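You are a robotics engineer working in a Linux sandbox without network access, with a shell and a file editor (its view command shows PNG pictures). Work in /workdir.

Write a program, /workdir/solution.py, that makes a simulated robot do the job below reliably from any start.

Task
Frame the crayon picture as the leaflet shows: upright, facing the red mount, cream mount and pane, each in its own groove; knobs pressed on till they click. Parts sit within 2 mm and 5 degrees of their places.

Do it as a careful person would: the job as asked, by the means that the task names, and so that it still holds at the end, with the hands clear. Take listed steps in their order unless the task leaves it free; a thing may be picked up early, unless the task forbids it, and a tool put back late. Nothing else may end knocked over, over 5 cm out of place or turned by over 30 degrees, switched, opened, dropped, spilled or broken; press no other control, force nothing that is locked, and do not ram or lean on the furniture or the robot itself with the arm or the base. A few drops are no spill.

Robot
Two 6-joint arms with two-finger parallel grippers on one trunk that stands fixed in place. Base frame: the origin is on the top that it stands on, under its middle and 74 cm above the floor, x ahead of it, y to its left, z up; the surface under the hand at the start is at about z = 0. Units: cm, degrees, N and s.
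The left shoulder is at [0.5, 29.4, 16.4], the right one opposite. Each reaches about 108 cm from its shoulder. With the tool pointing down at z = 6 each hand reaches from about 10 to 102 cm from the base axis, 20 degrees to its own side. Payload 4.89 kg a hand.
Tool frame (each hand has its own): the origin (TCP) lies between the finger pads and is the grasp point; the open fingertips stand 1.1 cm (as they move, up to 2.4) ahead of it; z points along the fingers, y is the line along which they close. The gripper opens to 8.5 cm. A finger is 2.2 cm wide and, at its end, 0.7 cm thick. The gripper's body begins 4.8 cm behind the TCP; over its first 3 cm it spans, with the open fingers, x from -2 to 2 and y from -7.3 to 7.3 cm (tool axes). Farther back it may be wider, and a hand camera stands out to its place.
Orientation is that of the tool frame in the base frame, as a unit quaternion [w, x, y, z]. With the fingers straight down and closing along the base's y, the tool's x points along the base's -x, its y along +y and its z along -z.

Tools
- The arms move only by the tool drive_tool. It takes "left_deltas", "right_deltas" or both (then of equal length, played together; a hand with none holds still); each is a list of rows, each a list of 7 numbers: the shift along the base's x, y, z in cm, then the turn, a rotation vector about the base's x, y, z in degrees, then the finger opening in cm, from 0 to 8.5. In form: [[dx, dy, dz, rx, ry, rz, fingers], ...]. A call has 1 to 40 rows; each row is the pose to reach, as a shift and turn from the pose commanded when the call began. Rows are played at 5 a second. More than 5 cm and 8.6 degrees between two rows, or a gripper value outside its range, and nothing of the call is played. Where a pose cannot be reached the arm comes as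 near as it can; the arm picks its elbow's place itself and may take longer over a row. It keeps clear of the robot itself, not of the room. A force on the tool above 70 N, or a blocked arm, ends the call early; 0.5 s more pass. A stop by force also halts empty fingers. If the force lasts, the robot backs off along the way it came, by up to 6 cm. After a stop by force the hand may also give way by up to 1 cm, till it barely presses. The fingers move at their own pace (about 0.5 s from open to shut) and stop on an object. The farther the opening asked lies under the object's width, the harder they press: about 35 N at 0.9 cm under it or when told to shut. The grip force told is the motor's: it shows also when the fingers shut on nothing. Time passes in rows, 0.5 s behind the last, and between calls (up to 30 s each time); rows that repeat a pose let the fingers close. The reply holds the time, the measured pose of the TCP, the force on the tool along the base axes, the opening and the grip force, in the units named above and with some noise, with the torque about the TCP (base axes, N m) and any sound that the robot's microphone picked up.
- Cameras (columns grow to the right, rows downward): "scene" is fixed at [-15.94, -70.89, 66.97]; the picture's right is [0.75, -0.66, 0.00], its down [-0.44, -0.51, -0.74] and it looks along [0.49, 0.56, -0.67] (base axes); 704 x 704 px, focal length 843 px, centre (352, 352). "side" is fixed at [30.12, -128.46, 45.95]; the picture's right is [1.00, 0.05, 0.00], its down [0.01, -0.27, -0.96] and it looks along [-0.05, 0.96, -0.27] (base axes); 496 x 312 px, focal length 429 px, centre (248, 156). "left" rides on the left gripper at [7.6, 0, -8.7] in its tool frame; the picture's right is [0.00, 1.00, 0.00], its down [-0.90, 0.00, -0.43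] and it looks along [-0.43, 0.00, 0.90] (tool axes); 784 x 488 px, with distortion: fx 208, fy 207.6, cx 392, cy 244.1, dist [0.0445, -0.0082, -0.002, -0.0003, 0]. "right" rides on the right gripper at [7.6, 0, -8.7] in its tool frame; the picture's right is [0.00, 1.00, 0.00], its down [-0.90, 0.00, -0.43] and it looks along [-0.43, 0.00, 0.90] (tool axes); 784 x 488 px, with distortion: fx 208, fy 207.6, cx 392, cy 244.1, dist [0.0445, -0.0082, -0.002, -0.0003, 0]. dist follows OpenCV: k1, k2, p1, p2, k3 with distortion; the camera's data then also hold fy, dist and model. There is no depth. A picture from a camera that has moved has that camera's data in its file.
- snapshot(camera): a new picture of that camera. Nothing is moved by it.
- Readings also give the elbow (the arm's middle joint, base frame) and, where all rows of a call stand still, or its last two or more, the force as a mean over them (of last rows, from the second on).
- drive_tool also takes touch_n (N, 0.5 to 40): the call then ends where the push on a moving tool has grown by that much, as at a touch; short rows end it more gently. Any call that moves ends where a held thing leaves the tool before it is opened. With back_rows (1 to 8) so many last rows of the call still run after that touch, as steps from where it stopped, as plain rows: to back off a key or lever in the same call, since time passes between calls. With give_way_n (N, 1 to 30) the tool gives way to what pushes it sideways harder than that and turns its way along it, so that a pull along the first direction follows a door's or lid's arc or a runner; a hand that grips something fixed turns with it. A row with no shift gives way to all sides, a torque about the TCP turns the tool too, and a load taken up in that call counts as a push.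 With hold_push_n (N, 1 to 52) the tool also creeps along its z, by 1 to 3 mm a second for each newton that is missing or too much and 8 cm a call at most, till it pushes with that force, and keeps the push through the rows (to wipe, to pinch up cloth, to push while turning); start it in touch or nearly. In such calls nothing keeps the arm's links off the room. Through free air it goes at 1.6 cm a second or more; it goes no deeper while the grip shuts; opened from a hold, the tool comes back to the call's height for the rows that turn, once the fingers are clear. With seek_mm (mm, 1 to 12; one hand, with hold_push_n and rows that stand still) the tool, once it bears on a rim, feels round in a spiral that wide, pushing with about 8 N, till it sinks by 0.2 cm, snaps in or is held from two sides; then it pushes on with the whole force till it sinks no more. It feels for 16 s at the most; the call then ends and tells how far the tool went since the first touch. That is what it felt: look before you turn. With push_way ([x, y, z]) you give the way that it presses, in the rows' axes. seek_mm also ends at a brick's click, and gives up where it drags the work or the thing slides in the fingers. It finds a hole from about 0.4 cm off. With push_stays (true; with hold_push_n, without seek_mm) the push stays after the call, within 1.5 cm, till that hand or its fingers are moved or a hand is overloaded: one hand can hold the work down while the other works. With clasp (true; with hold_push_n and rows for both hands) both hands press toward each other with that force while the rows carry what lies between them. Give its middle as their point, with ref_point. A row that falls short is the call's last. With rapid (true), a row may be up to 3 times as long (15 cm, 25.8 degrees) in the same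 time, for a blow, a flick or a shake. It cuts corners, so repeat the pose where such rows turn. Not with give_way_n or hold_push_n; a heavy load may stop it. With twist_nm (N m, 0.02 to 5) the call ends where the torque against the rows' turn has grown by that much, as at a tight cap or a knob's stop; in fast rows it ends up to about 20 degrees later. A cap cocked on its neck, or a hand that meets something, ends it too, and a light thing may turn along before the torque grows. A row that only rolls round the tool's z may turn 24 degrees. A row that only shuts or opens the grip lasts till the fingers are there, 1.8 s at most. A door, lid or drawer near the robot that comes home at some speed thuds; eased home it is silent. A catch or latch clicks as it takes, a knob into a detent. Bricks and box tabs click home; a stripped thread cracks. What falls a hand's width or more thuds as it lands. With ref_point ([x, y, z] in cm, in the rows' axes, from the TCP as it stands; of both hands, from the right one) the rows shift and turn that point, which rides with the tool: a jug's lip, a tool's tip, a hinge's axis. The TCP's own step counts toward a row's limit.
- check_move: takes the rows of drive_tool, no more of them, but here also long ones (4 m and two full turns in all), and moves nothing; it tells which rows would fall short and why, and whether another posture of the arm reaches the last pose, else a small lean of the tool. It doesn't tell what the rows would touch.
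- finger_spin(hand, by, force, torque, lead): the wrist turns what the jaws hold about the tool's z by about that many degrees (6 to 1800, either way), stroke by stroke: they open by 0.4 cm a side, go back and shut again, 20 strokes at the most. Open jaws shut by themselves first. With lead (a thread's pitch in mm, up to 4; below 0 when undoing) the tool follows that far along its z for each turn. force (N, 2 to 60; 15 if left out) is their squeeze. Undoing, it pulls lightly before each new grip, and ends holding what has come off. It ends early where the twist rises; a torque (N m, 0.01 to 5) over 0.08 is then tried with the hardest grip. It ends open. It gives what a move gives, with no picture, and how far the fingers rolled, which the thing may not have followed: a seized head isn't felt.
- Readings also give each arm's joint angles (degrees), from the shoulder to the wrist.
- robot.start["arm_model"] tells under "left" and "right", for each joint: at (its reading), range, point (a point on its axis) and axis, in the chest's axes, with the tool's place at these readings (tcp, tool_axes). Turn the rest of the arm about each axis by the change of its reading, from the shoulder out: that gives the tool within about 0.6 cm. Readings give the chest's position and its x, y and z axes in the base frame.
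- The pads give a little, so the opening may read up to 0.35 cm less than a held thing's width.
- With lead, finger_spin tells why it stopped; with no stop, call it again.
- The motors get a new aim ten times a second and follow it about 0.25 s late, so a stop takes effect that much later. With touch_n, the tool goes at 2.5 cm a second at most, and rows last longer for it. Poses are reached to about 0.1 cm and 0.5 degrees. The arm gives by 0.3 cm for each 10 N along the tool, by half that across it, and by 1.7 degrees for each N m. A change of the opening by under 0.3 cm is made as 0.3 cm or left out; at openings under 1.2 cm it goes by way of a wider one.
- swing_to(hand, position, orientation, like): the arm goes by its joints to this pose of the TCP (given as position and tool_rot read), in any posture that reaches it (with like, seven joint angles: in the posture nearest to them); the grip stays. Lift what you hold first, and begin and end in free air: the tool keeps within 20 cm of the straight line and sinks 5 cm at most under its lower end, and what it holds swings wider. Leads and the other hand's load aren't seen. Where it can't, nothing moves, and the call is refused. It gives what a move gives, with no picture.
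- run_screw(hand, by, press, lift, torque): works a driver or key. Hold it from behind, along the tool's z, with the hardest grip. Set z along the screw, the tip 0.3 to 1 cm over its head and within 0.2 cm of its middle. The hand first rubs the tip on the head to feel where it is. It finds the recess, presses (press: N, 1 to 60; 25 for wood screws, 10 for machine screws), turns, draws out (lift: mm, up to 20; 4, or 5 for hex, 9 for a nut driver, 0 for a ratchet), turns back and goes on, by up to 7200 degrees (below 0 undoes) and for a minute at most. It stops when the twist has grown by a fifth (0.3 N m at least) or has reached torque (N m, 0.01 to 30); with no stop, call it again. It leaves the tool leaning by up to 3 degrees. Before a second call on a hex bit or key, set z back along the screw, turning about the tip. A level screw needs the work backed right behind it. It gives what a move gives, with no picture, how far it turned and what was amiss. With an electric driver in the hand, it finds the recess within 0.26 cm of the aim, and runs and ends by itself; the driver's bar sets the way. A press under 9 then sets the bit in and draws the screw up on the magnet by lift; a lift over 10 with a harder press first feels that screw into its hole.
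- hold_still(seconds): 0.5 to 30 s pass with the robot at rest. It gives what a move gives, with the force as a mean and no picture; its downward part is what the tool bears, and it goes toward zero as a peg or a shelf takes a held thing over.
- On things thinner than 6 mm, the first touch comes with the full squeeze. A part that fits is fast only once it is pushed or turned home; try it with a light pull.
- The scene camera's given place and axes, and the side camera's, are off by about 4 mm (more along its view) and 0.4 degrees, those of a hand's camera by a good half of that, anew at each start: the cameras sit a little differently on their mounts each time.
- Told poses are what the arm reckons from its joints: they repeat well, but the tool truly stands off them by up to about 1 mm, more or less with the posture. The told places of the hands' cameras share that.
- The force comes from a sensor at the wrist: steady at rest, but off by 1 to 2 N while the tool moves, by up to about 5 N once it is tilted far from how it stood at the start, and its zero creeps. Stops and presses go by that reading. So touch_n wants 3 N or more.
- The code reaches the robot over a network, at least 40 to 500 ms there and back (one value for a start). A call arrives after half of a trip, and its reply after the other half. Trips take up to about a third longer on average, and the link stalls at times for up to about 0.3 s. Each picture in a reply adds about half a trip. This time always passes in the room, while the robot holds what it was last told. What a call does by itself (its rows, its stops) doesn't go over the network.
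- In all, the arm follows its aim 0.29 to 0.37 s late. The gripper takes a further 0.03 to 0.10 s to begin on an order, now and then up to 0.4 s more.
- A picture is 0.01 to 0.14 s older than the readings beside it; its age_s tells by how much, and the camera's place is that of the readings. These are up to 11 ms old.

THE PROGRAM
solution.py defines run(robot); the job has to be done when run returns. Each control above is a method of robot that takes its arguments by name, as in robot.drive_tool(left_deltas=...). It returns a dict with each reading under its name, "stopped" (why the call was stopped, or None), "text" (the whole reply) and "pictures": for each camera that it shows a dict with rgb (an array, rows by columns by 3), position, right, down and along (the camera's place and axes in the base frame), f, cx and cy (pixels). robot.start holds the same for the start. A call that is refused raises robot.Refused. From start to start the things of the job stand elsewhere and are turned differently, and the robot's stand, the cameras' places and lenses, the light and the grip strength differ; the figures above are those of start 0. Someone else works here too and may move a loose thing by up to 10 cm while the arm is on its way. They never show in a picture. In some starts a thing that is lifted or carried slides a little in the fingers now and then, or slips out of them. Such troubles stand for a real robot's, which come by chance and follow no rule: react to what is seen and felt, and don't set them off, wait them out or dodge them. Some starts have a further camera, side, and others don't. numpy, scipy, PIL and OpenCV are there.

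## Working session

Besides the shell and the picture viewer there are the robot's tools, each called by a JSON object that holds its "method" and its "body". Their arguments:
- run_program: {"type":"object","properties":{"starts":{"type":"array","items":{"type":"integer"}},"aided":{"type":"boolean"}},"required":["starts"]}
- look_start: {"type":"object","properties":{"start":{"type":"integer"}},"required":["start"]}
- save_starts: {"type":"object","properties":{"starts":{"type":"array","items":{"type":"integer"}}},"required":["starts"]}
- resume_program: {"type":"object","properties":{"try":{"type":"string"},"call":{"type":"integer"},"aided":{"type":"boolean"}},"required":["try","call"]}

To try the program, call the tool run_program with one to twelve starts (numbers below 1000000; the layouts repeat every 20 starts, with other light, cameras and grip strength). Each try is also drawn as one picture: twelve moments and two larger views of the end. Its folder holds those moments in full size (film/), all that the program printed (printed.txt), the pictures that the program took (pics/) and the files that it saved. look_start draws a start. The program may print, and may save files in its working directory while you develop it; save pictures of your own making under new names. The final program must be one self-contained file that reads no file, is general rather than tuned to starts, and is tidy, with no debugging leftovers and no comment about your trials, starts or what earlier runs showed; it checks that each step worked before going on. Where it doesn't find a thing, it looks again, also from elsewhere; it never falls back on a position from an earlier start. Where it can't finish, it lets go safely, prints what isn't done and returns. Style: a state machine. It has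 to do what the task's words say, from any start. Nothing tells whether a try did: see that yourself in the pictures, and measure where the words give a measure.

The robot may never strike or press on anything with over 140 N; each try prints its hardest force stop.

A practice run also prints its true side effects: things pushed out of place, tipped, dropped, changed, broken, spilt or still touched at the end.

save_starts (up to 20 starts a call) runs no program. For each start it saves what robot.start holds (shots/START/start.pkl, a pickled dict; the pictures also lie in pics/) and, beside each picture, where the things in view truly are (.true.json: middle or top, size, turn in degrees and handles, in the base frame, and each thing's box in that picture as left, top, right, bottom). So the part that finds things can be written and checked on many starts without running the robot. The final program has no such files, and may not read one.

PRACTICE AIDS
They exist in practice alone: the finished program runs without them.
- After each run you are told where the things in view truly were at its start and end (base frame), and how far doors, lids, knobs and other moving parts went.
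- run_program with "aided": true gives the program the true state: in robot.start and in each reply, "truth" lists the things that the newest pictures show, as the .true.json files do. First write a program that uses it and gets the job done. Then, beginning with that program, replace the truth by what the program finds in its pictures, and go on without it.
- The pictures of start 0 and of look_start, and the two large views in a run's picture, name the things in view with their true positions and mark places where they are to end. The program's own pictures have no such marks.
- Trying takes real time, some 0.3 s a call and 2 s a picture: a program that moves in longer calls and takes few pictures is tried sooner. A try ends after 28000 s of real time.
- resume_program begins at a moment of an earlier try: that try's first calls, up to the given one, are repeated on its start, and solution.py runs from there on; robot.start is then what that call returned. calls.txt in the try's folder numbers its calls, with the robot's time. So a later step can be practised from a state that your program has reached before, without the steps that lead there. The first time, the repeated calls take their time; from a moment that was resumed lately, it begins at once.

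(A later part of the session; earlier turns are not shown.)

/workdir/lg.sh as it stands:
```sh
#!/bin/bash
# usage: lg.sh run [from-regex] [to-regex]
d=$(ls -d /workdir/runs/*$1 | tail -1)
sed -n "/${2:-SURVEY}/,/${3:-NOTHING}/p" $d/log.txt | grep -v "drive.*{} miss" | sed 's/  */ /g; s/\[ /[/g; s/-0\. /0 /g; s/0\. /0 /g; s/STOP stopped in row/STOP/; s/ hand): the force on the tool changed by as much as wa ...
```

```bash
cd /workdir; cat src/i_job.py
```

```text
# --------------------------------------------------------------------------
# The job
# --------------------------------------------------------------------------

FOOT_SIGMA, FOOT_SPREAD = (0.3, 0.3, 0.08, 0.05, 0.05, 0.7), (0.7, 0.7, 0, 0, 0, 2)
SEATED_SIGMA = (0.05, 0.05, 0.03, 0.15, 0.15, 0.5)
CRADLED = {"post": ((0.2, 0.2, 0.05, 0.3, 0.3, 2), (0.5, 0.5, 0, 0, 0, 5)),
           "rail": ((0.3, 0.2, 0.05, 0, 0.1, 1), (0.8, 0.5, 0, 0, 0, 3)),
           "knob": ((0.3, 0.3, 0.03, 0, 0, 0), (0.8, 0.8, 0, 0, 0, 0)),
           **dict.fromkeys(SHEETS, ((0.1, 0.1, 0.03, 2, 0, 0.7), (0, 0.3, 0, 4, 0, 1.5)))}
SHOWINGS = [(x, y, z, yaw) for z in (36, 42) for x, y in ((38, 6), (32, 12), (44, 10)) for yaw in (90, -90, 45)]
MOST_ATTEMPTS = 14

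State = Enum("State", "SURVEY CALIBRATE IDENTIFY PLAN APPROACH GRASP CARRY ALIGN INSERT RELEASE PRESS VERIFY INSPECT "
                      "RECOVER SEARCH EXAMINE SET_DOWN HAND_OVER SLIDE SCOOP RETIRE DONE")


class Job:
    """The state machine: each state is a method that returns the next state."""

    def __init__(self, robot):
        self.rig = Rig(robot)
        self.scout = Scout(self.rig)
        self.frame = self.planner = self.part = self.hand = self.move = self.trouble = None
        self.spin, self.width, self.clicks, self.attempts = 0, 0.0, 0, 0
        self.ready, self.faults = False, []

    def run(self):
        state = State.SURVEY
        while state is not State.DONE:
            try:
                state = getattr(self, state.name.lower())()
            except (Trouble, self.rig.robot.Refused) as trouble:
                print(f"{state.name.lower()}: {trouble}")
                self.trouble, self.attempts = trouble, self.attempts + 1
                gives_up = State.DONE if state is State.RETIRE else State.RETIRE
                state = State.RECOVER if self.attempts < MOST_ATTEMPTS and state is not State.RETIRE else gives_up

    # The part in hand

    def handling(self):
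        return HANDLING[self.part.name]

    def seat(self):
        return self.frame.foot.pose @ self.frame.seat(self.spin)

    def tool_over_seat(self, height):
        """The tool's pose that has the held part at a height over its seat."""
        return shift(z=height) @ self.seat() @ inverse(self.part.pose)

    def height(self):
        return self.rig.tool(self.hand)[2, 3] - self.tool_over_seat(0)[2, 3]

    def take(self, pose, width):
        """Shut the fingers on the part, which is at a pose in the tool frame."""
        rig = self.rig
        rig.set_grip(self.hand, max(width + 0.5, 1.2))
        rig.set_grip(self.hand, 0)
        self.part.pose, self.part.parent, self.width = pose, self.hand, width
        self.check_hold()

    def check_hold(self):
        if not max(self.width - 0.45, 0.07) < self.rig.opening(self.hand) < self.width + 0.25:
            raise Trouble(f"the fingers do not have the {self.part.name} as they should")

    def let_go(self, opening):
        self.part.pose, self.part.parent = self.part.world(self.rig.tools()), None
        self.rig.set_grip(self.hand, opening)

    def lift_clear(self):
        """Lift the held part straight up till it is free of everything."""
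        rig, hand = self.rig, self.hand
        spheres = place_spheres(self.part.world(rig.tools()), self.part.shape.spheres())
        height = next((h for h in np.arange(2, 18, 0.5) if rig.room(spheres + (0, 0, h - SAG, LOAD_MARGIN)) > 0), 18)
        if rig.lift(hand, 2.0, 0.4, touch_n=15) or rig.lift(hand, height - 2):
            raise Trouble(f"the {self.part.name} did not come along")
        self.check_hold()

    def both_views(self):
        views = [self.rig.look(hand) for hand in (self.hand, OTHER[self.hand])]
        views[1].offset.expect(2 * POSTURE_ERROR)
        return views

    # Finding everything

    def survey(self):
        self.scout.survey()
        self.frame = Frame(self.rig.things[0])
        self.planner = Planner(self.rig, self.frame)
        return State.CALIBRATE

    def calibrate(self):
        for hand in HANDS[::-1]:
            self.scout.calibrate(hand, self.frame.foot)
        return State.IDENTIFY

    def identify(self):
        self.rig.park("right")
        self.scout.name_sheets([thing for thing in self.rig.things if thing.name in SHEETS])
        self.ready, self.attempts = True, 0
        return State.PLAN

    # Taking a part

    def plan(self):
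        """Choose the next part, and how to get hold of it."""
        name = self.frame.wanted()
        if name is None:
            return State.INSPECT
        parts = [thing for thing in self.rig.things if thing.name == name and thing not in self.frame.parts]
        self.part, self.clicks = parts[0], self.rig.clicks
        if move := self.planner.pick(parts):
            self.move, self.hand, self.part = move, move.hand, move.part
            return State.APPROACH
        if name in SHEETS and (move := self.planner.scoop(self.part, self.part.world())):
            self.move, self.hand = move, move.hand
            return State.SCOOP
        if name in SHEETS and (move := self.planner.slide(self.part)):
            self.move, self.hand = move, move[0]
            return State.SLIDE
        raise Trouble(f"there is no clear grasp for the {name}")

    def approach(self):
        """Come down around the part, looking at it on the way."""
        rig, hand, part, grasp = self.rig, self.hand, self.part, self.move.grasp
        seats = [self.frame.foot.pose @ self.frame.seat(spin) for spin in self.handling().spins[:2]]
        rig.park(OTHER[hand], [rig.posture(hand, pose @ grasp.pose) for pose in [part.world()] + seats])
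        backs = [shift(z=-back) for back in np.arange(3, 14, 0.5)]
        back = next((back for back in backs if rig.clearance(hand, part.world() @ grasp.pose @ back, self.move.opening) > 0.6),
                    backs[-1])
        if not rig.travel(hand, part.world() @ grasp.pose @ back, self.move.opening):
            raise Trouble(f"there is no clear way to the {part.name}")
        views = [rig.look(hand)]
        sigma, spread = CRADLED[part.name] if part.parent else (FREE_SIGMA / 4 * (1, 1, 1, *[part.name != "knob"] * 3), None)
        if part.parent:
            self.scout.track(part.parent, views, 0.5 * LEVEL + TURNED, LEVEL + 2 * TURNED, least=0.55)
        self.scout.track(part, views, sigma, spread, least=0.3)
        rig.straight(hand, part.world() @ grasp.pose @ back)
        touched = rig.straight(hand, part.world() @ grasp.pose, 0.5, touch_n=5)
        if touched and not within(rig.tool(hand), part.world() @ grasp.pose, 0.4, 3):
            raise Trouble(f"the fingers met something at the {part.name}")
        if touched:
            rig.back_off(hand, 0.15)
            return State.GRASP
        views[0].offset.expect(POSTURE_ERROR / 3)
        views.append(rig.look(hand))
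        part.expect(sigma)
        refine([part], views, rig.things)
        if support(part, [Trace(view, part, rig.things, 6) for view in views]) < 0.25:
            raise Lost(part)
        rig.settle(hand, part.world() @ grasp.pose)
        return State.GRASP

    def grasp(self):
        known = self.part.parent or self.part.name != "picture"
        self.take(inverse(self.rig.tool(self.hand)) @ self.part.world(), self.move.grasp.width)
        self.part.pose = between_pads(self.part)
        self.lift_clear()
        return State.CARRY if self.move.direct and known else State.EXAMINE

    # Putting it in

    def carry(self):
        """Bring the part over its seat, and the other hand's camera beside it."""
        rig, hand, handling = self.rig, self.hand, self.handling()
        fitting = self.planner.fitting(hand, self.part, Grasp(inverse(self.part.pose), self.width, 0))
        if not fitting:
            self.attempts += 1
            return State.HAND_OVER if handling is SHEET else State.SET_DOWN
        self.spin = fitting[1]
        postures = [rig.posture(hand, self.tool_over_seat(height), self.width + 2.4)
                    for height in np.linspace(0, handling.hover + 3, 4)]
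        if not rig.travel(hand, self.tool_over_seat(handling.hover)):
            rig.park(OTHER[hand], postures)
            if not rig.travel(hand, self.tool_over_seat(handling.hover)):
                raise Trouble(f"there is no clear way for the {self.part.name}")
        self.check_hold()
        points = {"post": grid(0, 0, (1.6, 10)), "rail": grid((-10.6, 10.6), 0, (0, 5)),
                  "knob": grid(0, 0, (0, 5))}.get(self.part.name, grid((-9, 9), 0, (12, 20)))
        ways = grid((-0.8, 0.8), (-0.6, 0.6), 0.6) if handling is KNOB else grid(0, (-1, 1), 0.7)
        keep_off = np.vstack([rig.others(OTHER[hand])] + [np.vstack([p.spheres, p.pads]) for p in postures])
        vantages = rig.vantages(OTHER[hand], carry(self.seat(), points), ways @ self.seat()[:3, :3].T, 20, keep_off)
        if not rig.travel_to_any(OTHER[hand], vantages):
            rig.park(OTHER[hand], postures)
        return State.ALIGN

    def measure(self):
        """Fit the frame and the held part to a picture of each camera."""
        foot, views = self.frame.foot, self.both_views()
        self.scout.track(foot, views, FOOT_SIGMA, FOOT_SPREAD)
        self.scout.track_held(self.part, views)
        near = [thing for thing in self.frame.parts if thing.name not in SHEETS]
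        for thing in near:
            thing.expect(SEATED_SIGMA)
        refine([foot, self.part] + near, views, self.rig.things)

    def align(self):
        """Steer the part onto the line of its seat, and down that line to just short of its opening."""
        rig, hand, part, handling = self.rig, self.hand, self.part, self.handling()
        for _ in range(4):
            self.check_hold()
            self.measure()
            goal = self.tool_over_seat(handling.hover)
            if within(rig.tool(hand) @ part.pose, goal @ part.pose, 0.4, 1.2):
                break
            if not self.planner.fitting(hand, part, Grasp(inverse(part.pose), self.width, 0)):
                return State.CARRY
            if rig.straight(hand, goal, 0.5, touch_n=6):
                raise Trouble(f"the {part.name} touched something over its seat")
        rig.settle(hand, goal, part.pose[:3, 3])
        if rig.lower(hand, self.height() - handling.entry - 0.4, 0.25, 3):
            raise Trouble(f"the {part.name} touched something on its way down")
        rig.settle(hand, self.tool_over_seat(handling.entry + 0.4), part.pose[:3, 3])
        return State.INSERT

    def insert(self):
        rig, hand, handling = self.rig, self.hand, self.handling()
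        lowest = self.planner.release_height(self.tool_over_seat(0), self.width, self.part)
        lowest = handling.slack if lowest is None else lowest
        touched = rig.lower(hand, self.height() - handling.entry + 0.8, 0.08, handling.push)
        self.check_hold()
        if touched and handling is not SHEET and self.height() > handling.entry - 0.5:
            rig.drive(hand, [rig.tool(hand)] * 3, hold_push_n=handling.push, seek_mm=3, push_way=[0, 0, -1])
            touched = False
        if not touched and self.height() > lowest + 0.6:
            touched = rig.lower(hand, self.height() - lowest - 0.3, 0.3, handling.push)
        if not touched:
            rig.lower(hand, self.height() - (lowest or -0.3 - 0.045 * handling.push), 0.08, handling.push)
        self.check_hold()
        if self.height() > lowest + 0.6:
            raise Trouble(f"the {self.part.name} did not go in")
        return State.RELEASE

    def release(self):
        rig, hand, part = self.rig, self.hand, self.part
        if self.height() > 1:
            self.scout.track(self.frame.foot, [rig.look(OTHER[hand])], FOOT_SIGMA, None)
        self.let_go(self.width + RELEASE_OPENING)
        part.pose, part.parent = self.frame.seat(self.spin), self.frame.foot
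        pads = place_spheres(rig.tool(hand), pad_spheres(self.width))
        rig.lift(hand, carry(part.world(), part.shape.corners)[:, 2].max() - pads[:, 2].min() + 3.5)
        return State.PRESS if part.name == "knob" else State.VERIFY

    def press(self):
        """Press a knob on with the shut fingertips till it clicks."""
        rig, hand = self.rig, self.hand
        over, yaw = carry(self.part.world(), (0, 0, KNOB_TOP + 3)), split_pose(rig.tool(hand))[5]
        goals = [hand_pose(over, yaw + spin, lean) @ shift(z=-fingertip(0))
                 for lean in both_ways(0, 6, 12) for spin in both_ways(*range(0, 181, 30))]
        goals = (goal for goal in goals if self.planner.spare(hand, [goal, shift(z=-3) @ goal], 0, self.part) >= 0)
        if not rig.travel_to_any(hand, goals, 0):
            raise Trouble("there is no clear way to press the knob")
        if not rig.lower(hand, 3.8, 0.2, 5):
            raise Lost(self.part)
        for force in (32, 42, 50):
            rig.drive(hand, [rig.tool(hand)] * 7, hold_push_n=force, push_way=[0, 0, -1])
            if rig.clicks > self.clicks:
                break
        rig.lift(hand, 6)
        return State.VERIFY

    def verify(self):
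        part, views = self.part, self.both_views()
        self.scout.track(self.frame.foot, views, FOOT_SIGMA, FOOT_SPREAD)
        part.pivot = part.shape.centre
        sigma = np.array([0.1, 0.1, 0.2, 0.5, 0.5, 1]) * (1, 1, 1, *[part.name != "knob"] * 3)
        starts = [shift(z=rise) @ part.pose for rise in ((0, 1.8, 3.6) if part.name in SHEETS else (0,))]
        if self.scout.fit_best(part, starts, views, sigma, (0, 0, 1.0, 0, 0, 0)) < 0.25:
            raise Lost(part)
        if not self.frame.fits(part):
            raise Trouble(f"the {part.name} is not in its place")
        return self.accept()

    def accept(self):
        part, foot = self.part, self.frame.foot
        part.pose, part.parent, part.pivot = inverse(foot.pose) @ part.world(), foot, np.eye(4)
        self.frame.parts.append(part)
        self.part, self.attempts = None, 0
        return State.PLAN

    # After trouble

    def recover(self):
        """Get the hands free of the work, and see whether one of them still has the part."""
        rig, part = self.rig, self.part
        held = part and part.parent in HANDS
        if held:
            rig.set_grip(self.hand, 0)
            self.width = rig.opening(self.hand)
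            stuck = self.width > 0.07 and rig.lift(self.hand, 1.5, 0.3, touch_n=20)
            if stuck or self.width <= 0.07:
                self.let_go(self.width + RELEASE_OPENING)
                held = False
            else:
                self.lift_clear()
        for hand in HANDS:
            if not rig.load(hand) and rig.tool(hand)[2, 3] < 30:
                rig.back_off(hand, 4, touch_n=15)
                rig.lift(hand, min(30 - rig.tool(hand)[2, 3], 10), 0.5, touch_n=15)
        if not self.ready:
            return State.SURVEY
        if held and isinstance(self.trouble, Lost) and self.trouble.thing is not part:
            self.scout.relocate(self.scout.overview())
        return State.EXAMINE if held else State.SEARCH

    def search(self):
        """Look over the whole table again, and for the part that is due."""
        frame, part = self.frame, self.part
        views = self.scout.overview()
        self.scout.relocate(views)
        if part is None:
            return State.PLAN
        seats = [frame.foot.pose @ frame.seat(spin) for spin in self.handling().spins[:2]]
        self.scout.find(part, views, seats)
        if part.name == "knob" and np.all(np.abs(frame.misfit(part)) < (0.4, 0.4, 1.5, 20, 20, 1)):
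            part.pose, part.parent = frame.seat(0), frame.foot
            self.hand = "left" if part.world()[1, 3] > 0 else "right"
            self.rig.park(OTHER[self.hand])
            return State.PRESS
        return self.accept() if frame.fits(part) else State.PLAN

    def examine(self):
        """Hold the part up to the other hand's camera, to see how it sits in the fingers."""
        rig, hand, part = self.rig, self.hand, self.part
        rig.park(OTHER[hand])
        goals = [hand_pose((x, SIDE[hand] * y, z), SIDE[hand] * yaw) for x, y, z, yaw in SHOWINGS]
        if not rig.travel_to_any(hand, goals[self.attempts % 3:]):
            raise Trouble(f"the {part.name} cannot be held up")
        tool, views = rig.tool(hand), [rig.look(hand)]
        points = np.vstack([carry(tool @ part.pose, part.shape.corners), tool[:3, 3]])
        for side in (1, -1):
            views += self.scout.look_at(OTHER[hand], points, [side * tool[:3, 1] - (0, 0.5 * SIDE[hand], 0)], 20)
        self.check_hold()
        try:
            self.scout.track_held(part, views, wide=True)
        except Lost:
            self.attempts += 1
            return State.SET_DOWN
        if part.name == "picture":
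            part.pose = max(flips(part), key=lambda pose: sky(Thing("picture", pose, hand), views))
        elif part.name in SHEETS + ("rail",):
            part.pose = min(flips(part), key=lambda pose: pose[2, 2])
        return State.CARRY

    def set_down(self):
        """Put the part on the table as upright as it goes, to take it anew."""
        rig, hand = self.rig, self.hand
        rig.park(OTHER[hand])
        goals = itertools.islice(self.planner.restings(hand, self.part, self.width), 20)
        if not rig.travel_to_any(hand, (shift(z=4) @ goal for goal in goals)):
            raise Trouble(f"there is no place to put the {self.part.name} down")
        rig.lower(hand, 6, 0.15, 4)
        self.let_go(self.width + 1.0)
        rig.back_off(hand, 6)
        return State.SEARCH

    def hand_over(self):
        """Give a sheet to the other hand, which takes it by its top edge."""
        rig, giver, taker, part = self.rig, self.hand, OTHER[self.hand], self.part
        for giving, grasp in itertools.islice(self.planner.meetings(giver, part), 6):
            rig.park(taker, [rig.posture(giver, giving)])
            if rig.travel(giver, giving) and rig.travel(taker, giving @ part.pose @ grasp.pose @ shift(z=-9), 2.6):
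                break
        else:
            raise Trouble(f"the hands cannot meet for the {part.name}")
        self.check_hold()
        views = self.both_views()
        self.scout.track_held(part, views)
        pose = views[1].tool(giver) @ part.pose
        goal = pose @ grasp.pose @ inverse(views[1].offset.pose)
        if rig.straight(taker, goal @ shift(z=-5)) or rig.straight(taker, goal, 0.5, touch_n=4):
            rig.back_off(taker, 6)
            raise Trouble(f"the {taker} hand met the {part.name} too soon")
        rig.set_grip(taker, 1.2)
        rig.set_grip(taker, 0)
        if rig.opening(taker) < 0.07:
            rig.set_grip(taker, 2.6)
            rig.back_off(taker, 8)
            raise Trouble(f"the {taker} hand missed the {part.name}")
        rig.set_grip(giver, 2.6)
        self.hand, part.parent, part.pose = taker, taker, inverse(grasp.pose)
        rig.back_off(giver, 8)
        rig.park(giver)
        return State.CARRY

    def slide(self):
        """Slide a flat sheet under the fingertips till it stands out over an edge."""
        rig, (hand, press, way) = self.rig, self.move
        rig.park(OTHER[hand], [rig.posture(hand, press)])
        if not rig.travel_to_any(hand, [shift(z=rise) @ press for rise in (2, 6, 12)], SLIDE_OPENING):
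            raise Trouble(f"there is no clear way to the {self.part.name}")
        if not rig.straight(hand, shift(z=-0.6) @ press, 0.2, touch_n=4) or not within(rig.tool(hand), press, 0.5, 3):
            raise Lost(self.part)
        shares = np.r_[np.zeros(4), np.linspace(0, 1, int(np.linalg.norm(way) / 0.4) + 2)]
        stopped = rig.drive(hand, [shift(*way * share) @ rig.tool(hand) for share in shares], hold_push_n=5)
        self.part.pose = shift(*(rig.tool(hand) - press)[:2, 3]) @ self.part.world()
        self.part.parent, self.attempts = None, self.attempts + 1
        rig.lift(hand, 8)
        if stopped:
            raise Trouble(f"the {self.part.name} did not slide")
        return State.SEARCH

    def scoop(self):
        """Slip a finger under the sheet's edge, raise it till it stands steep, and take it."""
        rig, hand, scoop = self.rig, self.hand, self.move
        rig.park(OTHER[hand], [rig.posture(hand, scoop.entry())])
        if not rig.travel_to_any(hand, [scoop.entry(back) for back in (4, 6, 9)], SCOOP_OPENING):
            raise Trouble(f"there is no clear way to the {self.part.name}")
        rig.straight(hand, scoop.entry(3.5))
        touched = rig.straight(hand, scoop.entry(), 0.3, touch_n=4)
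        if touched and not within(rig.tool(hand), scoop.entry(), 0.4, 3):
            raise Trouble(f"the fingers met something at the {self.part.name}")
        angles, tools = zip(*scoop.arc(30))
        if rig.drive(hand, tools) or rig.straight(hand, scoop.tool(angles[-1], 0, 3.0), 0.4, touch_n=4):
            raise Trouble(f"the {self.part.name} did not rise")
        rig.straight(hand, scoop.tool(angles[-1], 0, 3.0, SCOOP_OPENING / 2 - 0.1))
        raised = scoop.hinged(angles[-1]) @ inverse(scoop.edge) @ self.part.world()
        self.take(inverse(rig.tool(hand)) @ raised, 0.2)
        self.lift_clear()
        return State.EXAMINE

    # The end

    def inspect(self):
        return State.RETIRE

    def retire(self):
        for hand in HANDS:
            self.rig.park(hand)
        return State.DONE


def run(robot):
    Job(robot).run()
```

```bash
cd /workdir; cat devsrc/log.py; cat dev.py; cat sub.py; ls runs | tail -20
```

```text
import pickle, time as _time, copy as _copy, traceback as _tb
np.set_printoptions(precision=2,suppress=True,linewidth=200)
_L=open('log.txt','w'); _VIEWS=[]; _FITS=[]; _JOB=[None]
def _log(*a):
    t=_JOB[0].rig.reading['time_s'] if _JOB[0] else 0
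    print('%6.1f'%t,*a,file=_L,flush=True)
def _six(p): return np.r_[p[:3,3],rotvec(p[:3,:3])]
def _wrap(cls,name,after=None,before=None):
    f=getattr(cls,name)
    def g(self,*a,**k):
        b=before(self,*a,**k) if before else None
        r=f(self,*a,**k)
        if after: after(self,r,b,*a,**k)
        return r
    setattr(cls,name,g)
import io as _io
_STATES=[]
class _P(pickle.Pickler):
    def persistent_id(s,o):
        if isinstance(o,type) and globals().get(o.__name__) is o and o is not Rotation: return ('c',o.__name__)
        if isinstance(o,Shape): return ('s',[k for k,v in SHAPES.items() if v is o][0])
        if type(o).__name__=='_Count': return ('r',0)
def _dump(job):
    r,t=job.rig.reading,job.trouble; job.rig.reading={k:v for k,v in r.items() if k not in('pictures','truth')}; job.trouble=None
    b=_io.BytesIO(); _P(b).dump(job); job.rig.reading,job.trouble=r,t; return b.getvalue()
def _load(data,robot):
    class U(pickle.Unpickler):
        def persistent_load(s,p): return globals()[p[1]] if p[0]=='c' else SHAPES[p[1]] if p[0]=='s' else robot
    return U(_io.BytesIO(data)).load()
def _state(name):
    f=getattr(Job,name)
    def g(self):
        _STATES.append((_N[0],name,_dump(self)))
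        _log('==',name.upper(),self.part.name if self.part else '',self.hand or '','call',_N[0],'cpu %.0f'%_time.process_time())
        try: return f(self)
        except Trouble as e: _log('!! TROUBLE',e); raise
    setattr(Job,name,g)
for _s in State:
    if _s.name!='DONE': _state(_s.name.lower())
def _truth(rig,p):
    w={'red mount':'red','cream mount':'cream','picture':'crayon'}.get(p.name,p.name)
    return [(t['centre'],t['yaw'],t['tilt']) for t in _TRUTH.values() if w in t['name']]
_TRUTH={}
def _looked(self,v,b,hand):
    v.id=len(_VIEWS); v.call=_N[0]
    _VIEWS.append(({'png':cv2.imencode('.png',v.rgb.astype(np.uint8))[1],'f':v.focal[0],'fy':v.focal[1],'cx':v.centre[0]+.5,'cy':v.centre[1]+.5,'dist':v.dist},hand,v.tools,v.openings))
_wrap(Rig,'look',_looked)
def _snap(views,things,fitted):
    al=list(things)+[t for t in fitted if t not in things]
    for t in list(al):
        if isinstance(t.parent,Thing) and t.parent not in al: al.append(t.parent)
    return dict(views=[(v.id,v.offset.pose.copy(),v.mount.pose.copy()) for v in views],
        things=[(t.name,t.pose.copy(),al.index(t.parent) if isinstance(t.parent,Thing) else t.parent,t.pivot.copy()) for t in al],fitted=[al.index(t) for t in fitted])
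_refine=refine; _QUIET=[False]
def refine(fitted,views,things,*a,**k):
    before=[t.pose.copy() for t in fitted]
    r=_refine(fitted,views,things,*a,**k)
    if things and not _QUIET[0]:
        _FITS.append(_snap(views,things,fitted))
        if len(fitted)>1: _log('  joint#%d'%(len(_FITS)-1),[v.id for v in views],' | '.join('%s %.2f %s'%(t.name,s,gap(b@t.pivot,t.pose@t.pivot)) for t,s,b in zip(fitted,r,before)),'off',_six(views[-1].offset.pose))
    return r
def _fitted(self,r,b,thing,views,*a,**k):
    if self.rig.things: _log('  fit#%d'%(len(_FITS)-1),thing.name,[v.id for v in views],'%.2f'%r,'moved',gap(b@thing.pivot,thing.pose@thing.pivot))
_wrap(Scout,'fit',_fitted,lambda self,t,*a,**k:t.pose.copy())
def _drove(self,r,b,hand,poses,grip=None,**o):
    tx=self.reading['text']; snd=[l for l in tx.split('\n') if 'sound' in l.lower() or 'microph' in l.lower() or 'heard' in l.lower()]
    if o or r or snd or len(poses)==3 and grip is not None:
        j=_JOB[0]; h='rel %s'%gap(j.tool_over_seat(0)@j.part.pose,self.tool(hand)@j.part.pose) if j.part is not None and j.part.parent==hand else 'miss %s'%gap(poses[-1],self.tool(hand))
        _log('  drive',hand,o,h,'F',self.force(hand),'open %.2f'%self.opening(hand),'STOP '+str(r)[:90] if r else '',snd or '')
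_wrap(Rig,'drive',_drove)
_wrap(Job,'plan',lambda s,r,b:s.part and _log('  plan',s.hand,s.part.name,*(('grasp',split_pose(s.move.grasp.pose),'open',s.move.opening,'direct',s.move.direct) if r is State.APPROACH else ('entry',split_pose(s.move.entry()),'dip %.0f'%s.move.dip,s.move.reach,s.move.length) if r is State.SCOOP else (s.move[-1],))))
_wrap(Scout,'find',lambda s,r,b,p,*a:_log('  FOUND',p.name,(p.world()@p.shape.centre)[:3,3],'z axis',p.world()[:3,2],'y axis',p.world()[:3,1],_truth(s.rig,p)))
_wrap(Frame,'fits',lambda s,r,b,p,*a:_log('  misfit',p.name,s.misfit(p,*a)))
_wrap(Scout,'calibrate',lambda s,r,b,h,f:_log('  mount',h,gap(CAMERA_MOUNT,s.rig.mounts[h].pose),'foot',_six(f.pose)))
_wrap(Scout,'survey',lambda s,r,b:_log('  found',[(t.name,_six(t.pose)[[0,1,5]].round(1).tolist()) for t in s.rig.things[:4]]))
_wrap(Scout,'name_sheets',lambda s,r,b,sh:_log('  sheets',[(t.name,_six(t.pose)[[0,1,5]].round(1).tolist()) for t in sh]))
_N=[0]
class _Count:
    def __init__(s,r): s.r=r; s.start=r.start; s.Refused=r.Refused; s.T=open('texts.txt','w')
    def __getattr__(s,n):
        f=getattr(s.r,n)
        def g(**k):
            _N[0]+=1; o=f(**k)
            if o.get('truth'):
                for nm in {t['name'] for t in o['truth']}:
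                    for i,t in enumerate([t for t in o['truth'] if t['name']==nm]): _TRUTH[nm,i]=t
            if n!='snapshot': print(_N[0],n,{a:b for a,b in k.items() if 'deltas' not in a},o['text'],file=s.T,flush=True)
            return o
        return g
RESUME=None
def run(robot):
    robot=_Count(robot)
    if RESUME:
        import base64
        _N[0]=RESUME[0]; job=_load(base64.b64decode(RESUME[2]),robot)
        job.rig.reading=robot.start; first=[getattr(State,RESUME[1].upper())]; sv=Job.survey
        Job.survey=lambda s: first.pop() if first else sv(s)
    else: job=Job(robot)
    _JOB[0]=job
    try: job.run()
    except Exception: _log(_tb.format_exc()); raise
    finally:
        pickle.dump((_VIEWS,_FITS),open('fits.pkl','wb')); pickle.dump(_STATES,open('states.pkl','wb'))
        print('mounted',len(job.frame.parts) if job.frame else 0,'clicks',job.rig.clicks)
import pickle,glob,json,os
src=''.join(open(f).read() for f in sorted(glob.glob('/workdir/src/*.py')))
open('/workdir/tmp/all.py','w').write(src)
exec(compile(src,'/workdir/tmp/all.py','exec'))
np.set_printoptions(precision=3,suppress=True,linewidth=200)
def camT(c):
    M=np.c_[c['right'],c['down'],c['along']]
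    return rigid(c['position'],Rotation.from_matrix(M).as_matrix())
def qT(p,q): return rigid(p,Rotation.from_quat([q[1],q[2],q[3],q[0]]).as_matrix())
def overlay(view,fitted,things=(),scale=2,crop=None,width=1.5):
    im=cv2.resize(view.rgb[...,::-1].astype(np.uint8),None,fx=scale,fy=scale,interpolation=cv2.INTER_CUBIC)
    pts=[]
    for th in fitted:
        t=Trace(view,th,things,6)
        if not len(t.points): continue
        a,w=t.match(width)
        for o,n,ww in zip(t.origin,t.normal,w):
            p=(o+0.5)*scale-0.5; d=np.array([n[1],-n[0]])*scale*0.8
            cv2.line(im,tuple(((p-d)*16).astype(int).tolist()),tuple(((p+d)*16).astype(int).tolist()),(0,255,0) if ww>0.4 else (0,0,255),1,cv2.LINE_AA,4)
        pts.append(t.origin)
    if crop=='auto' and pts:
        P=np.vstack(pts); lo=np.maximum(P.min(0)-15,0).astype(int); hi=(P.max(0)+15).astype(int); crop=(*lo,*hi)
    if crop is not None and crop!='auto': im=im[int(crop[1]*scale):int(crop[3]*scale),int(crop[0]*scale):int(crop[2]*scale)]
    return im
def tile(ims,cols,out='/workdir/tmp/a.png',size=None):
    if size:
        ims=[cv2.resize(i,None,fx=min(size[0]/i.shape[1],size[1]/i.shape[0]),fy=min(size[0]/i.shape[1],size[1]/i.shape[0]),interpolation=cv2.INTER_AREA) for i in ims]
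    H=max(i.shape[0] for i in ims);W=max(i.shape[1] for i in ims)
    ims=[cv2.copyMakeBorder(i,0,H-i.shape[0],0,W-i.shape[1],0) for i in ims]
    while len(ims)%cols: ims.append(np.zeros_like(ims[0]))
    cv2.imwrite(out,np.vstack([np.hstack(ims[r:r+cols]) for r in range(0,len(ims),cols)]))
def fitdims(make,x0,things_of,views,iters=6,width=1.0,others=()):
    """joint fit of shape dimensions (numeric) and poses"""
    x=np.array(x0,float)
    for it in range(iters):
        sh=make(x)
        for t in things_of: t.shape=sh
        refine(things_of,views,list(things_of)+list(others),(width,))
        unk=list(things_of)+[v.offset for v in views]+list({id(v.mount):v.mount for v in views}.values())
        unk=[u for u in unk if u.sigma.any()]
        sig=np.concatenate([u.sigma for u in unk]); free=sig>0
        J=[];A=[];W=[]
        for v in views:
            for th in things_of:
                th.shape=sh
                t=Trace(v,th,list(things_of)+list(others),6)
                if not len(t.points): continue
                eye=inverse(v.seen(th))[:3,3]
                E=sh.edges(eye); e=E[t.edge]; al=np.linalg.norm(t.points-e[:,0],axis=1)/np.linalg.norm(e[:,1]-e[:,0],axis=1)
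                cols=[]
                for k in range(len(x)):
                    x2=x.copy();x2[k]+=1e-5;E2=make(x2).edges(eye)
                    if len(E2)!=len(E): cols.append(np.zeros(len(al)));continue
                    e2=E2[t.edge];p2=e2[:,0]+(e2[:,1]-e2[:,0])*al[:,None]
                    c=np.sum((v.pixels(carry(v.seen(th),p2))-t.origin)*t.normal,1)*1e5
                    cols.append(np.where(np.abs(c)<500,c,0))
                a,w=t.match(width)
                J.append(np.c_[t.slopes(unk)[:,free],np.array(cols).T]);A.append(a);W.append(w*t.weight/0.49)
        J=np.vstack(J);A=np.concatenate(A);W=np.concatenate(W)
        off=np.r_[np.concatenate([gap(u.guess,u.pose) for u in unk])[free],np.zeros(len(x))]
        pr=np.r_[sig[free]**-2,np.full(len(x),10.)]
        N=J.T@(J*W[:,None])+np.diag(pr); st=np.linalg.solve(N,J.T@(W*A)-off*pr)
        x+=st[-len(x):]; s=np.zeros(len(sig)); s[free]=st[:-len(x)]
        for u,o in zip(unk,s.reshape(-1,6)): u.pose=u.pose@nudge(o)
    print('dims',x,'sd',np.sqrt(np.diag(np.linalg.inv(N)))[-len(x):],'rms',np.sqrt(np.average(A**2,weights=W)))
    return x
def truth_things(T):
    out=[]
    for t in T:
        n,c,y=t['name'],t['centre'],t['yaw']; z=t['foot_top_z'][0]
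        if 'foot' in n: out.append(Thing('foot',flat(c[0],c[1],0,y)))
        elif 'post' in n: out.append(Thing('post',flat(c[0],c[1],z,y)))
        elif 'rail' in n: out.append(Thing('rail',flat(c[0],c[1],z,y)))
        elif 'knob' in n: out.append(Thing('knob',flat(c[0],c[1],z,y)))
        elif 'board' in n: out.append(Thing('board',flat(c[0],c[1],0,y)))
        elif 'leaflet' in n: out.append(Thing('leaflet',flat(c[0],c[1],0,y+90)@shift(-9.65)))
        else:
            k='red mount' if 'red' in n else 'cream mount' if 'cream' in n else 'pane' if 'pane' in n else 'picture'
            out.append(Thing(k,flat(*c,y)@turn(x=-t['tilt'])@shift(z=-6.04)))
    return out
def load_start(i):
    s=pickle.load(open(f'/workdir/shots/{i}/start.pkl','rb')); T={}
    for f in sorted(glob.glob(f'/workdir/shots/{i}/pics/*.true.json')):
        for t in json.load(open(f))['things']: T[(t['name'],tuple(t['centre']))]=t
    tools={h:qT(s[h+'_position'],s[h+'_tool_rot']) for h in HANDS}
    V={h:View(s['pictures'][h],h,tools,{h:8.5 for h in HANDS},Unknown(CAMERA_MOUNT)) for h in HANDS}
    return s,truth_things(T.values()),V
def load_views(d):
    out,truth=pickle.load(open(d+'/views.pkl','rb'))
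    m={h:Unknown(CAMERA_MOUNT) for h in HANDS}
    n=int(d.split('start')[-1])%20
    return [View(p,h,t,o,m[h]) for p,h,t,o in out],load_start(n)[1]

class Run:
    def __init__(s,d):
        s.d=d if '/' in d else glob.glob('/workdir/runs/*'+d)[-1]
        s.V,s.F=pickle.load(open(s.d+'/fits.pkl','rb'))
    def view(s,i,off=None,mount=CAMERA_MOUNT):
        p,h,t,o=s.V[i]; p=dict(p); p['rgb']=cv2.imdecode(p['png'],1)
        v=View(p,h,t,o,Unknown(mount)); v.id=i
        if off is not None: v.offset=Unknown(off)
        return v
    def fit(s,k):
        f=s.F[k]; V=[s.view(*v) for v in f['views']]
        T=[Thing(n,p) for n,p,_,_ in f['things']]
        for t,(_,_,par,piv) in zip(T,f['things']): t.parent=T[par] if isinstance(par,int) else par; t.pivot=piv
        return V,T,[T[i] for i in f['fitted']]
    def show(s,ks,scale=2,crop='auto',cols=2,size=(780,490)):
        ims=[]
        for k in ks:
            V,T,Fi=s.fit(k); ims+=[overlay(v,Fi,T,scale,crop) for v in V]
        tile(ims,cols,size=size)
class Fake:
    class Refused(Exception): pass
    def __init__(s,tools=None,openings=None):
        s.T=dict(tools or {'left':hand_pose((46,33,40),0),'right':hand_pose((46,-33,40),0)}); s.O=dict(openings or {'left':8.5,'right':8.5})
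        s.start=s.read(); s.start['arm_model']={'left':{'point':[[6,42,0]]},'right':{'point':[[6,-42,0]]}}; s.start['chest position']=[0,0,16.4]
    def read(s):
        r={'stopped':None,'text':'','time_s':0}
        for h in HANDS:
            q=Rotation.from_matrix(s.T[h][:3,:3]).as_quat(); r[h+'_position']=list(s.T[h][:3,3]); r[h+'_tool_rot']=[q[3],*q[:3]]; r[h+'_grip_width']=s.O[h]; r[h+'_ft_force']=[0,0,0]
        return r
    def drive_tool(s,**k):
        for h in HANDS:
            if h+'_deltas' in k:
                row=k[h+'_deltas'][-1]; s.T[h]=rigid(s.T[h][:3,3]+row[:3],turn(*row[3:6])[:3,:3]@s.T[h][:3,:3]); s.O[h]=row[6]
        return s.read()
def sub(path, old, new):
    path='/workdir/'+path; s=open(path).read()
    assert s.count(old)==1, (path, s.count(old), old)
    open(path,'w').write(s.replace(old,new))
016_start103
016_start104
016_start105
016_start106
016_start107
016_start110
016_start111
017_start21
018_start21
019_start21
020_start21
021_start21
022_start21
023_start21
024_start21
025_start21
026_start103
026_start107
026_start21
026_start43
```

```bash
cd /workdir; W=220 ./lg.sh 026_start103 | grep -v "fit#" | head -90; ls runs/026_start103
```

```text
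 0.0 == SURVEY call 0 cpu 3
 26.5 found [('foot', [34.9, -0.1, 88.0]), ('leaflet', [53.1, -2.5, 0.1]), ('board', [35.1, -39.4, -82.2]), ('board', [32.3, 31.6, -109.0])]
 26.5 == CALIBRATE call 14 cpu 23
 60.5 joint#0 [4, 5, 6, 7] foot 0.81 [0.07 0.14 -0.01 0 0 0 ] | board 0.89 [0.01 -0.12 0 0 0 0.02] | board 0.87 [-0.13 -0.19 0.01 0 0 -0.06] off [0 -0.01 -0.01 -0.02 0 -0.02]
 60.5 mount right [0.05 -0.07 -0.12 0.04 -0.08 -0.05] foot [34.73 -0.01 -0.01 0 0 88.05]
 82.7 joint#1 [8, 9, 10, 11] foot 0.75 [-0.03 0 -0.01 0 0 0.06] | board 0.89 [0.05 0.02 0.01 0 0 0.12] | board 0.84 [0.06 -0.01 0 0 0 -0.01] off [0 0.02 -0.01 0.01 0.02 0 ]
 82.7 mount left [0.1 -0.02 -0.22 0.02 0.05 0.07] foot [34.72 -0.04 -0.02 0 0 88.11]
 82.7 == IDENTIFY call 32 cpu 27
 102.1 sheets [('cream mount', [-0.0, -10.6, -179.9]), ('picture', [-0.0, -4.3, -180.0]), ('pane', [-0.0, 1.8, 179.9]), ('red mount', [-0.0, 7.9, -179.7])]
 102.1 == PLAN call 38 cpu 30
 102.1 plan right post grasp [0 0 12.9 0 0 0 ] open 6.0 direct True
 102.1 == APPROACH post right call 38 cpu 30
 117.0 drive right {'touch_n': 5} miss [-0.01 0 0.02 0.09 -0.22 -0.23] F [0.1 0 0.3] open 6.00 
 117.0 == GRASP post right call 44 cpu 32
 123.7 drive right {'touch_n': 15} rel [-35.75 -8.44 1.47 -0.23 0.01 -170.08] F [0 -0.3 -0.9] open 3.60 
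 125.5 == CARRY post right call 48 cpu 32
 134.1 drive right {} rel [-3.35 -0.71 23.41 0.02 0.49 -15.26] F [0.2 0 0.2] open 0.00 STOP 36 (right hand): the held thing left the tool; the commanded pose is now th ['heard: thud']
 134.1 !! TROUBLE the right arm did not arrive (stopped in row 36 (right hand): the held thing left the tool; the commanded pose is now the measured one)
 134.1 == RECOVER post right call 49 cpu 32
 135.8 drive right {} rel [-3.31 -0.69 23.42 0.18 0.33 -15.26] F [0 -0.2 -0.5] open 0.00 
 137.7 == SEARCH post right call 51 cpu 32
 258.8 FOUND post [32.65 -9.95 3.63] z axis [-0.44 0.9 0 ] y axis [-0.9 -0.44 0 ] [([40.7, -37.6, 8.8], -82.0, 0), ([32.1, -8.8, 3.6], -113.0, 90)]
 258.8 misfit post [-0.95 1.74 -4.44 -22.18 87.91 22.22]
 258.8 == PLAN post right call 78 cpu 156
 258.8 plan right post grasp [0 0 12.9 0 0 0 ] open 6.0 direct True
 258.8 == APPROACH post right call 78 cpu 156
 292.5 drive right {'touch_n': 5} miss [-0.03 0.05 0.05 -0.11 -0.07 0.46] F [-0.2 0.1 0.2] open 6.09 
 292.5 == GRASP post right call 84 cpu 157
 299.2 drive right {'touch_n': 15} rel [-28.32 -7.29 1.4 -0.24 -0.25 -170.77] F [-0.4 -0.1 -0.9] open 3.60 
 301.1 == CARRY post right call 88 cpu 157
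 302.7 !! TROUBLE there is no clear way for the post
 302.7 == RECOVER post right call 89 cpu 157
 304.4 drive right {} rel [-28.34 -7.27 3.86 -0.24 -0.25 -170.77] F [0 0.2 -1.2] open 3.60 
 306.9 drive right {'touch_n': 20} rel [-28.35 -7.28 5.41 -0.24 -0.25 -170.77] F [0.1 0.2 -1.5] open 3.60 
 309.4 drive right {'touch_n': 15} rel [-28.35 -7.28 7.41 -0.24 -0.25 -170.77] F [-0.3 0 -1.1] open 3.60 
 310.7 == EXAMINE post right call 93 cpu 157
 330.6 == CARRY post right call 100 cpu 179
 357.6 !! TROUBLE there is no clear way for the post
 357.6 == RECOVER post right call 101 cpu 179
 359.3 drive right {} rel [3.18 -3.54 21.9 -0.07 -0.21 -132.73] F [-0.4 -0.5 -0.9] open 3.60 
 361.8 drive right {'touch_n': 20} rel [3.19 -3.57 23.37 -0.07 -0.21 -132.73] F [-0.5 -0.2 -1.3] open 3.60 
 364.2 drive right {'touch_n': 15} rel [3.17 -3.56 25.4 -0.07 -0.21 -132.73] F [-0.5 -0.3 -1.3] open 3.60 
 365.5 == EXAMINE post right call 105 cpu 179
 383.5 == CARRY post right call 112 cpu 201
 407.1 !! TROUBLE there is no clear way for the post
 407.1 == RECOVER post right call 113 cpu 201
 408.8 drive right {} rel [3.14 -3.51 21.92 -0.17 0.22 -178.05] F [-0.6 0 -0.7] open 3.60 
 411.4 drive right {'touch_n': 20} rel [3.15 -3.5 23.36 -0.17 0.22 -178.05] F [-0.1 0 -1.4] open 3.60 
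 413.8 drive right {'touch_n': 15} rel [3.14 -3.48 25.37 -0.17 0.22 -178.05] F [-0.3 -0.2 -1.4] open 3.60 
 415.1 == EXAMINE post right call 117 cpu 201
 435.6 == CARRY post right call 125 cpu 220
 459.0 !! TROUBLE there is no clear way for the post
 459.0 == RECOVER post right call 126 cpu 220
 460.7 drive right {} rel [3.12 -3.54 21.99 -0.09 0.38 1.98] F [-0.6 -0.1 -0.8] open 3.60 
 463.2 drive right {'touch_n': 20} rel [3.1 -3.49 23.42 -0.09 0.38 1.98] F [-0.6 -0.6 -0.9] open 3.60 
 465.7 drive right {'touch_n': 15} rel [3.11 -3.5 25.41 -0.09 0.38 1.98] F [-0.6 -0.4 -1.6] open 3.60 
 467.0 == EXAMINE post right call 130 cpu 220
 488.9 == CARRY post right call 137 cpu 241
 515.0 !! TROUBLE there is no clear way for the post
 515.0 == RECOVER post right call 138 cpu 242
 516.6 drive right {} rel [3.17 -3.47 21.87 0.26 0.28 -133.14] F [-0.7 -0.1 -0.3] open 3.60 
 519.1 drive right {'touch_n': 20} rel [3.17 -3.47 23.39 0.26 0.28 -133.14] F [-0.8 -0.2 -0.8] open 3.60 
 521.6 drive right {'touch_n': 15} rel [3.17 -3.45 25.38 0.26 0.28 -133.14] F [-0.7 -0.2 -1. ] open 3.60 
 522.9 == EXAMINE post right call 142 cpu 242
 540.9 == CARRY post right call 149 cpu 263
 564.3 !! TROUBLE there is no clear way for the post
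 564.3 == RECOVER post right call 150 cpu 263
 565.9 drive right {} rel [3.01 -3.47 21.93 -0.69 -0.07 -177.64] F [-0.8 -0.4 -0.5] open 3.60 
 568.4 drive right {'touch_n': 20} rel [2.98 -3.46 23.46 -0.69 -0.07 -177.64] F [-1.1 -0.2 -1.1] open 3.60 
 570.9 drive right {'touch_n': 15} rel [3. -3.44 25.43 -0.56 0.06 -177.64] F [-0.9 -0.1 -0.9] open 3.60 
 572.1 == EXAMINE post right call 154 cpu 263
 592.8 == CARRY post right call 162 cpu 282
 615.9 !! TROUBLE there is no clear way for the post
 615.9 == RECOVER post right call 163 cpu 282
 617.6 drive right {} rel [3.15 -3.48 21.92 -0.08 0.34 1.6 ] F [-1.1 0.3 -0.2] open 3.60 
 620.1 drive right {'touch_n': 20} rel [3.13 -3.48 23.4 -0.08 0.34 1.6 ] F [-1. -0.3 -0.5] open 3.60 
 622.6 drive right {'touch_n': 15} rel [3.13 -3.48 25.41 -0.08 0.34 1.6 ] F [-1.1 -0.2 -0.7] open 3.60 
 623.9 == EXAMINE post right call 167 cpu 282
 645.3 == CARRY post right call 174 cpu 301
 669.2 !! TROUBLE there is no clear way for the post
 669.2 == RECOVER post right call 175 cpu 301
 670.9 drive right {} rel [3.14 -3.53 21.87 -0.29 0.16 -132.77] F [-1.1 0.2 -0.5] open 3.60 
 673.4 drive right {'touch_n': 20} rel [3.14 -3.51 23.38 -0.29 0.16 -132.77] F [-1. 0 -0.7] open 3.60 
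 675.9 drive right {'touch_n': 15} rel [3.15 -3.5 25.38 -0.29 0.16 -132.77] F [-1. -0.2 -1. ] open 3.60 
 677.2 == EXAMINE post right call 179 cpu 301
 694.9 == CARRY post right call 186 cpu 321
 717.3 !! TROUBLE there is no clear way for the post
 717.3 == RECOVER post right call 187 cpu 321
 719.0 drive right {} rel [3.28 -3.44 21.89 0.87 0.28 -179.11] F [-1.3 0 -0.1] open 3.60 
 721.4 drive right {'touch_n': 20} rel [3.26 -3.43 23.36 0.87 0.28 -179.11] F [-1.1 -0.1 -0.8] open 3.60 
calls.txt
film
film.png
fits.pkl
log.txt
pics
printed.txt
solution.py
states.pkl
texts.txt
```

```bash
cd /workdir; W=220 ./lg.sh 026_start107 | grep -v "fit#" | head -80
```

```text
 0.0 == SURVEY call 0 cpu 3
 30.0 found [('foot', [35.7, 6.2, 134.8]), ('leaflet', [51.4, 10.2, -1.4]), ('board', [34.7, -27.2, -95.6]), ('board', [31.3, 40.1, -79.3])]
 30.0 == CALIBRATE call 14 cpu 23
 64.6 joint#0 [4, 5, 6, 7] foot 0.72 [0.12 0.21 -0.01 0 0 -0.19] | board 0.85 [0.23 -0.28 0.01 0 0 -0.08] | board 0.88 [0.06 -0.14 0 0 0 -0.19] off [0 0 -0.01 0.02 0 -0.01]
 64.6 mount right [-0.3 -0.11 -0.4 0.09 0.04 -0.09] foot [35.42 6.1 -0.01 0 0 134.59]
 89.5 joint#1 [8, 9, 10, 11] foot 0.82 [-0.02 0.03 0 0 0 0.18] | board 0.90 [0.06 0.1 0.01 0 0 0.21] | board 0.84 [0.01 -0.1 -0.01 0 0 0.11] off [-0.01 0.01 0 0.03 0.02 0.01]
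 89.5 mount left [-0.14 0.04 -0.26 -0.06 -0.03 0.16] foot [35.41 6.06 -0.01 0 0 134.77]
 89.5 == IDENTIFY call 32 cpu 27
 114.1 sheets [('cream mount', [-0.0, -10.5, -179.9]), ('picture', [-0.0, -4.3, -179.8]), ('pane', [-0.0, 1.8, 179.9]), ('red mount', [-0.0, 8.1, 179.7])]
 114.1 == PLAN call 39 cpu 30
 114.1 plan right post grasp [0 0 12.9 0 0 180 ] open 6.0 direct True
 114.1 == APPROACH post right call 39 cpu 31
 130.0 drive right {'touch_n': 5} miss [0 0.02 -0.06 -0.04 0.2 0.03] F [-0.1 0.3 0 ] open 6.00 
 130.0 == GRASP post right call 45 cpu 32
 137.8 drive right {'touch_n': 15} rel [-17.98 19.72 1.32 -0.06 0.04 129.39] F [0.1 -0.3 -1.3] open 3.60 
 139.8 == CARRY post right call 49 cpu 32
 142.0 drive right {} rel [-17.14 18.62 8.36 0.15 0.29 122.4 ] F [0 -0.1 -0.3] open 0.00 STOP 5 (right hand): the held thing left the tool; the commanded pose is now the 
 142.0 !! TROUBLE the right arm did not arrive (stopped in row 5 (right hand): the held thing left the tool; the commanded pose is now the measured one)
 142.0 == RECOVER post right call 50 cpu 32
 143.8 drive right {} rel [-17.12 18.55 8.35 -0.09 0.5 122.57] F [0.2 -0.3 0.1] open 0.00 
 148.7 drive right {'touch_n': 15} miss [0.04 -0.03 0.02 0 0 0 ] F [0.1 -0.1 -0.4] open 1.60 
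 151.6 drive right {'touch_n': 15} miss [0 0.06 -0.07 0 0 0 ] F [0.4 -0.2 -0.5] open 1.60 
 151.6 == SEARCH post right call 54 cpu 32
 255.7 FOUND post [40.39 -27.06 7.46] z axis [0 0 1.] y axis [1. -0.09 0 ] [([40.4, -27.1, 8.8], -95.0, 0), ([39.7, -34.5, 8.8], -96.0, 0)]
 255.7 misfit post [-18.01 19.72 -0.62 0.06 0.13 130.01]
 255.7 == PLAN post right call 78 cpu 146
 255.7 plan right post grasp [0 0 12.9 0 0 180 ] open 6.0 direct True
 255.7 == APPROACH post right call 78 cpu 146
 288.4 drive right {'touch_n': 5} miss [0.03 -0.02 -0.03 0.3 -0.25 0.16] F [-0.3 -0.4 0.3] open 6.00 
 288.4 == GRASP post right call 84 cpu 147
 296.1 drive right {'touch_n': 15} rel [-18.01 19.64 1.36 0.13 0.48 129.9 ] F [0 -0.2 -0.7] open 3.60 
 298.1 == CARRY post right call 88 cpu 147
 312.2 == ALIGN post right call 90 cpu 148
 312.2 joint#117 [28, 29] foot 0.83 [0.01 0 -0.01 0 0 0.01] | post 0.70 [-0.01 0 0.02 0.01 0.01 -0.14] off [0.02 -0.03 0.03 0.02 0.02 -0.01]
 331.2 drive right {'touch_n': 6} rel [0 -0.03 4.42 -0.1 0.14 0.11] F [-0.1 -0.1 -1.4] open 3.60 
 331.2 joint#130 [30, 31] foot 0.82 [-0.05 -0.01 0.08 0 -0.01 0.06] | post 0.56 [0.06 -0.01 -0.08 -0.08 0.6 -0.28] off [0.2 0 -0.03 -0.07 -0.34 -0.03]
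 360.5 drive right {'touch_n': 3} rel [0 -0.01 1.84 0.29 -0.1 -0.07] F [-0.4 -0.5 -0.6] open 3.60 
 360.5 == INSERT post right call 102 cpu 179
 365.0 drive right {'touch_n': 12} rel [0 -0.01 0.58 0.29 -0.1 -0.07] F [-0.1 0 -0.4] open 3.60 
 369.9 drive right {'touch_n': 12} rel [0.04 -0.05 -0.37 0.34 -0.2 -0.07] F [-1.9 -0.8 9.7] open 3.60 
 369.9 == RELEASE post right call 104 cpu 179
 374.9 == VERIFY post right call 106 cpu 179
 374.9 !! TROUBLE the post is not where it was
 374.9 == RECOVER post right call 108 cpu 180
 380.3 drive left {'touch_n': 15} miss [-0.04 -0.02 0.03 0 0 0 ] F [-0.7 0.8 -0.1] open 8.52 
 386.0 drive left {'touch_n': 15} miss [0.01 0.05 -0.04 0 0 0 ] F [0.3 1. -1. ] open 8.52 
 388.9 drive right {'touch_n': 15} miss [0.01 0.05 -0.04 0 0 0 ] F [0.2 0.1 -0.4] open 5.24 
 391.7 drive right {'touch_n': 15} miss [0.01 -0.06 0.02 0 0 0 ] F [0.1 0 -0.3] open 5.24 
 391.7 == SEARCH post right call 112 cpu 180
 511.8 FOUND post [37.27 4.25 3.61] z axis [-0.7 0.72 0 ] y axis [-0.72 -0.7 0 ] [([36.4, 5.2, 3.6], -45.0, 90), ([39.7, -34.5, 8.8], -96.0, 0)]
 511.8 misfit post [6.46 -0.04 -4.58 0.28 89.82 -0.34]
 511.8 == PLAN post right call 138 cpu 297
 511.8 plan right post grasp [0 0 12.9 0 0 180 ] open 6.0 direct True
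 511.8 == APPROACH post right call 138 cpu 297
 555.4 drive right {'touch_n': 5} miss [-0.01 0.02 0.03 0.14 0.04 -0.01] F [-0.2 -0.3 0.2] open 6.04 
 555.4 == GRASP post right call 145 cpu 299
 562.9 drive right {'touch_n': 15} rel [-22.64 25.43 1.27 -0.63 -0.05 129.39] F [0 0 -0.9] open 3.60 
 565.0 == CARRY post right call 149 cpu 299
 567.2 !! TROUBLE there is no clear way for the post
 567.2 == RECOVER post right call 150 cpu 299
 569.0 drive right {} rel [-22.64 25.4 3.8 -0.68 0.08 129.39] F [-0.3 0.3 -0.8] open 3.60 
 571.7 drive right {'touch_n': 20} rel [-22.61 25.44 5.3 -0.63 -0.05 129.39] F [-0.2 0 -0.8] open 3.60 
 574.3 drive right {'touch_n': 15} rel [-22.63 25.42 7.25 -0.63 -0.05 129.39] F [0.2 -0.5 -0.6] open 3.60 
 575.8 == EXAMINE post right call 154 cpu 299
 601.0 == CARRY post right call 162 cpu 321
 625.4 !! TROUBLE there is no clear way for the post
 625.4 == RECOVER post right call 163 cpu 321
 627.3 drive right {} rel [-1.29 6.64 21.84 -0.02 -0.56 -44.38] F [0 -0.5 -0.5] open 3.60 
 629.9 drive right {'touch_n': 20} rel [-1.3 6.63 23.32 -0.02 -0.56 -44.38] F [-0.1 0.1 -0.3] open 3.60 
 632.6 drive right {'touch_n': 15} rel [-1.27 6.64 25.31 -0.02 -0.56 -44.38] F [0.4 0 -0.8] open 3.60 
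 634.1 == EXAMINE post right call 167 cpu 322
 656.0 == CARRY post right call 175 cpu 343
 682.8 !! TROUBLE there is no clear way for the post
 682.8 == RECOVER post right call 176 cpu 343
 684.6 drive right {} rel [-1.35 6.67 21.87 0.44 -0.23 134.89] F [0 0.3 -0.7] open 3.60 
 687.3 drive right {'touch_n': 20} rel [-1.34 6.68 23.38 0.44 -0.23 134.89] F [-0.1 0.2 -0.7] open 3.60 
 690.0 drive right {'touch_n': 15} rel [-1.32 6.72 25.35 0.44 -0.23 134.89] F [0.1 0.1 -0.9] open 3.60 
 691.4 == EXAMINE post right call 180 cpu 343
 721.0 == CARRY post right call 189 cpu 362
 744.5 !! TROUBLE there is no clear way for the post
```

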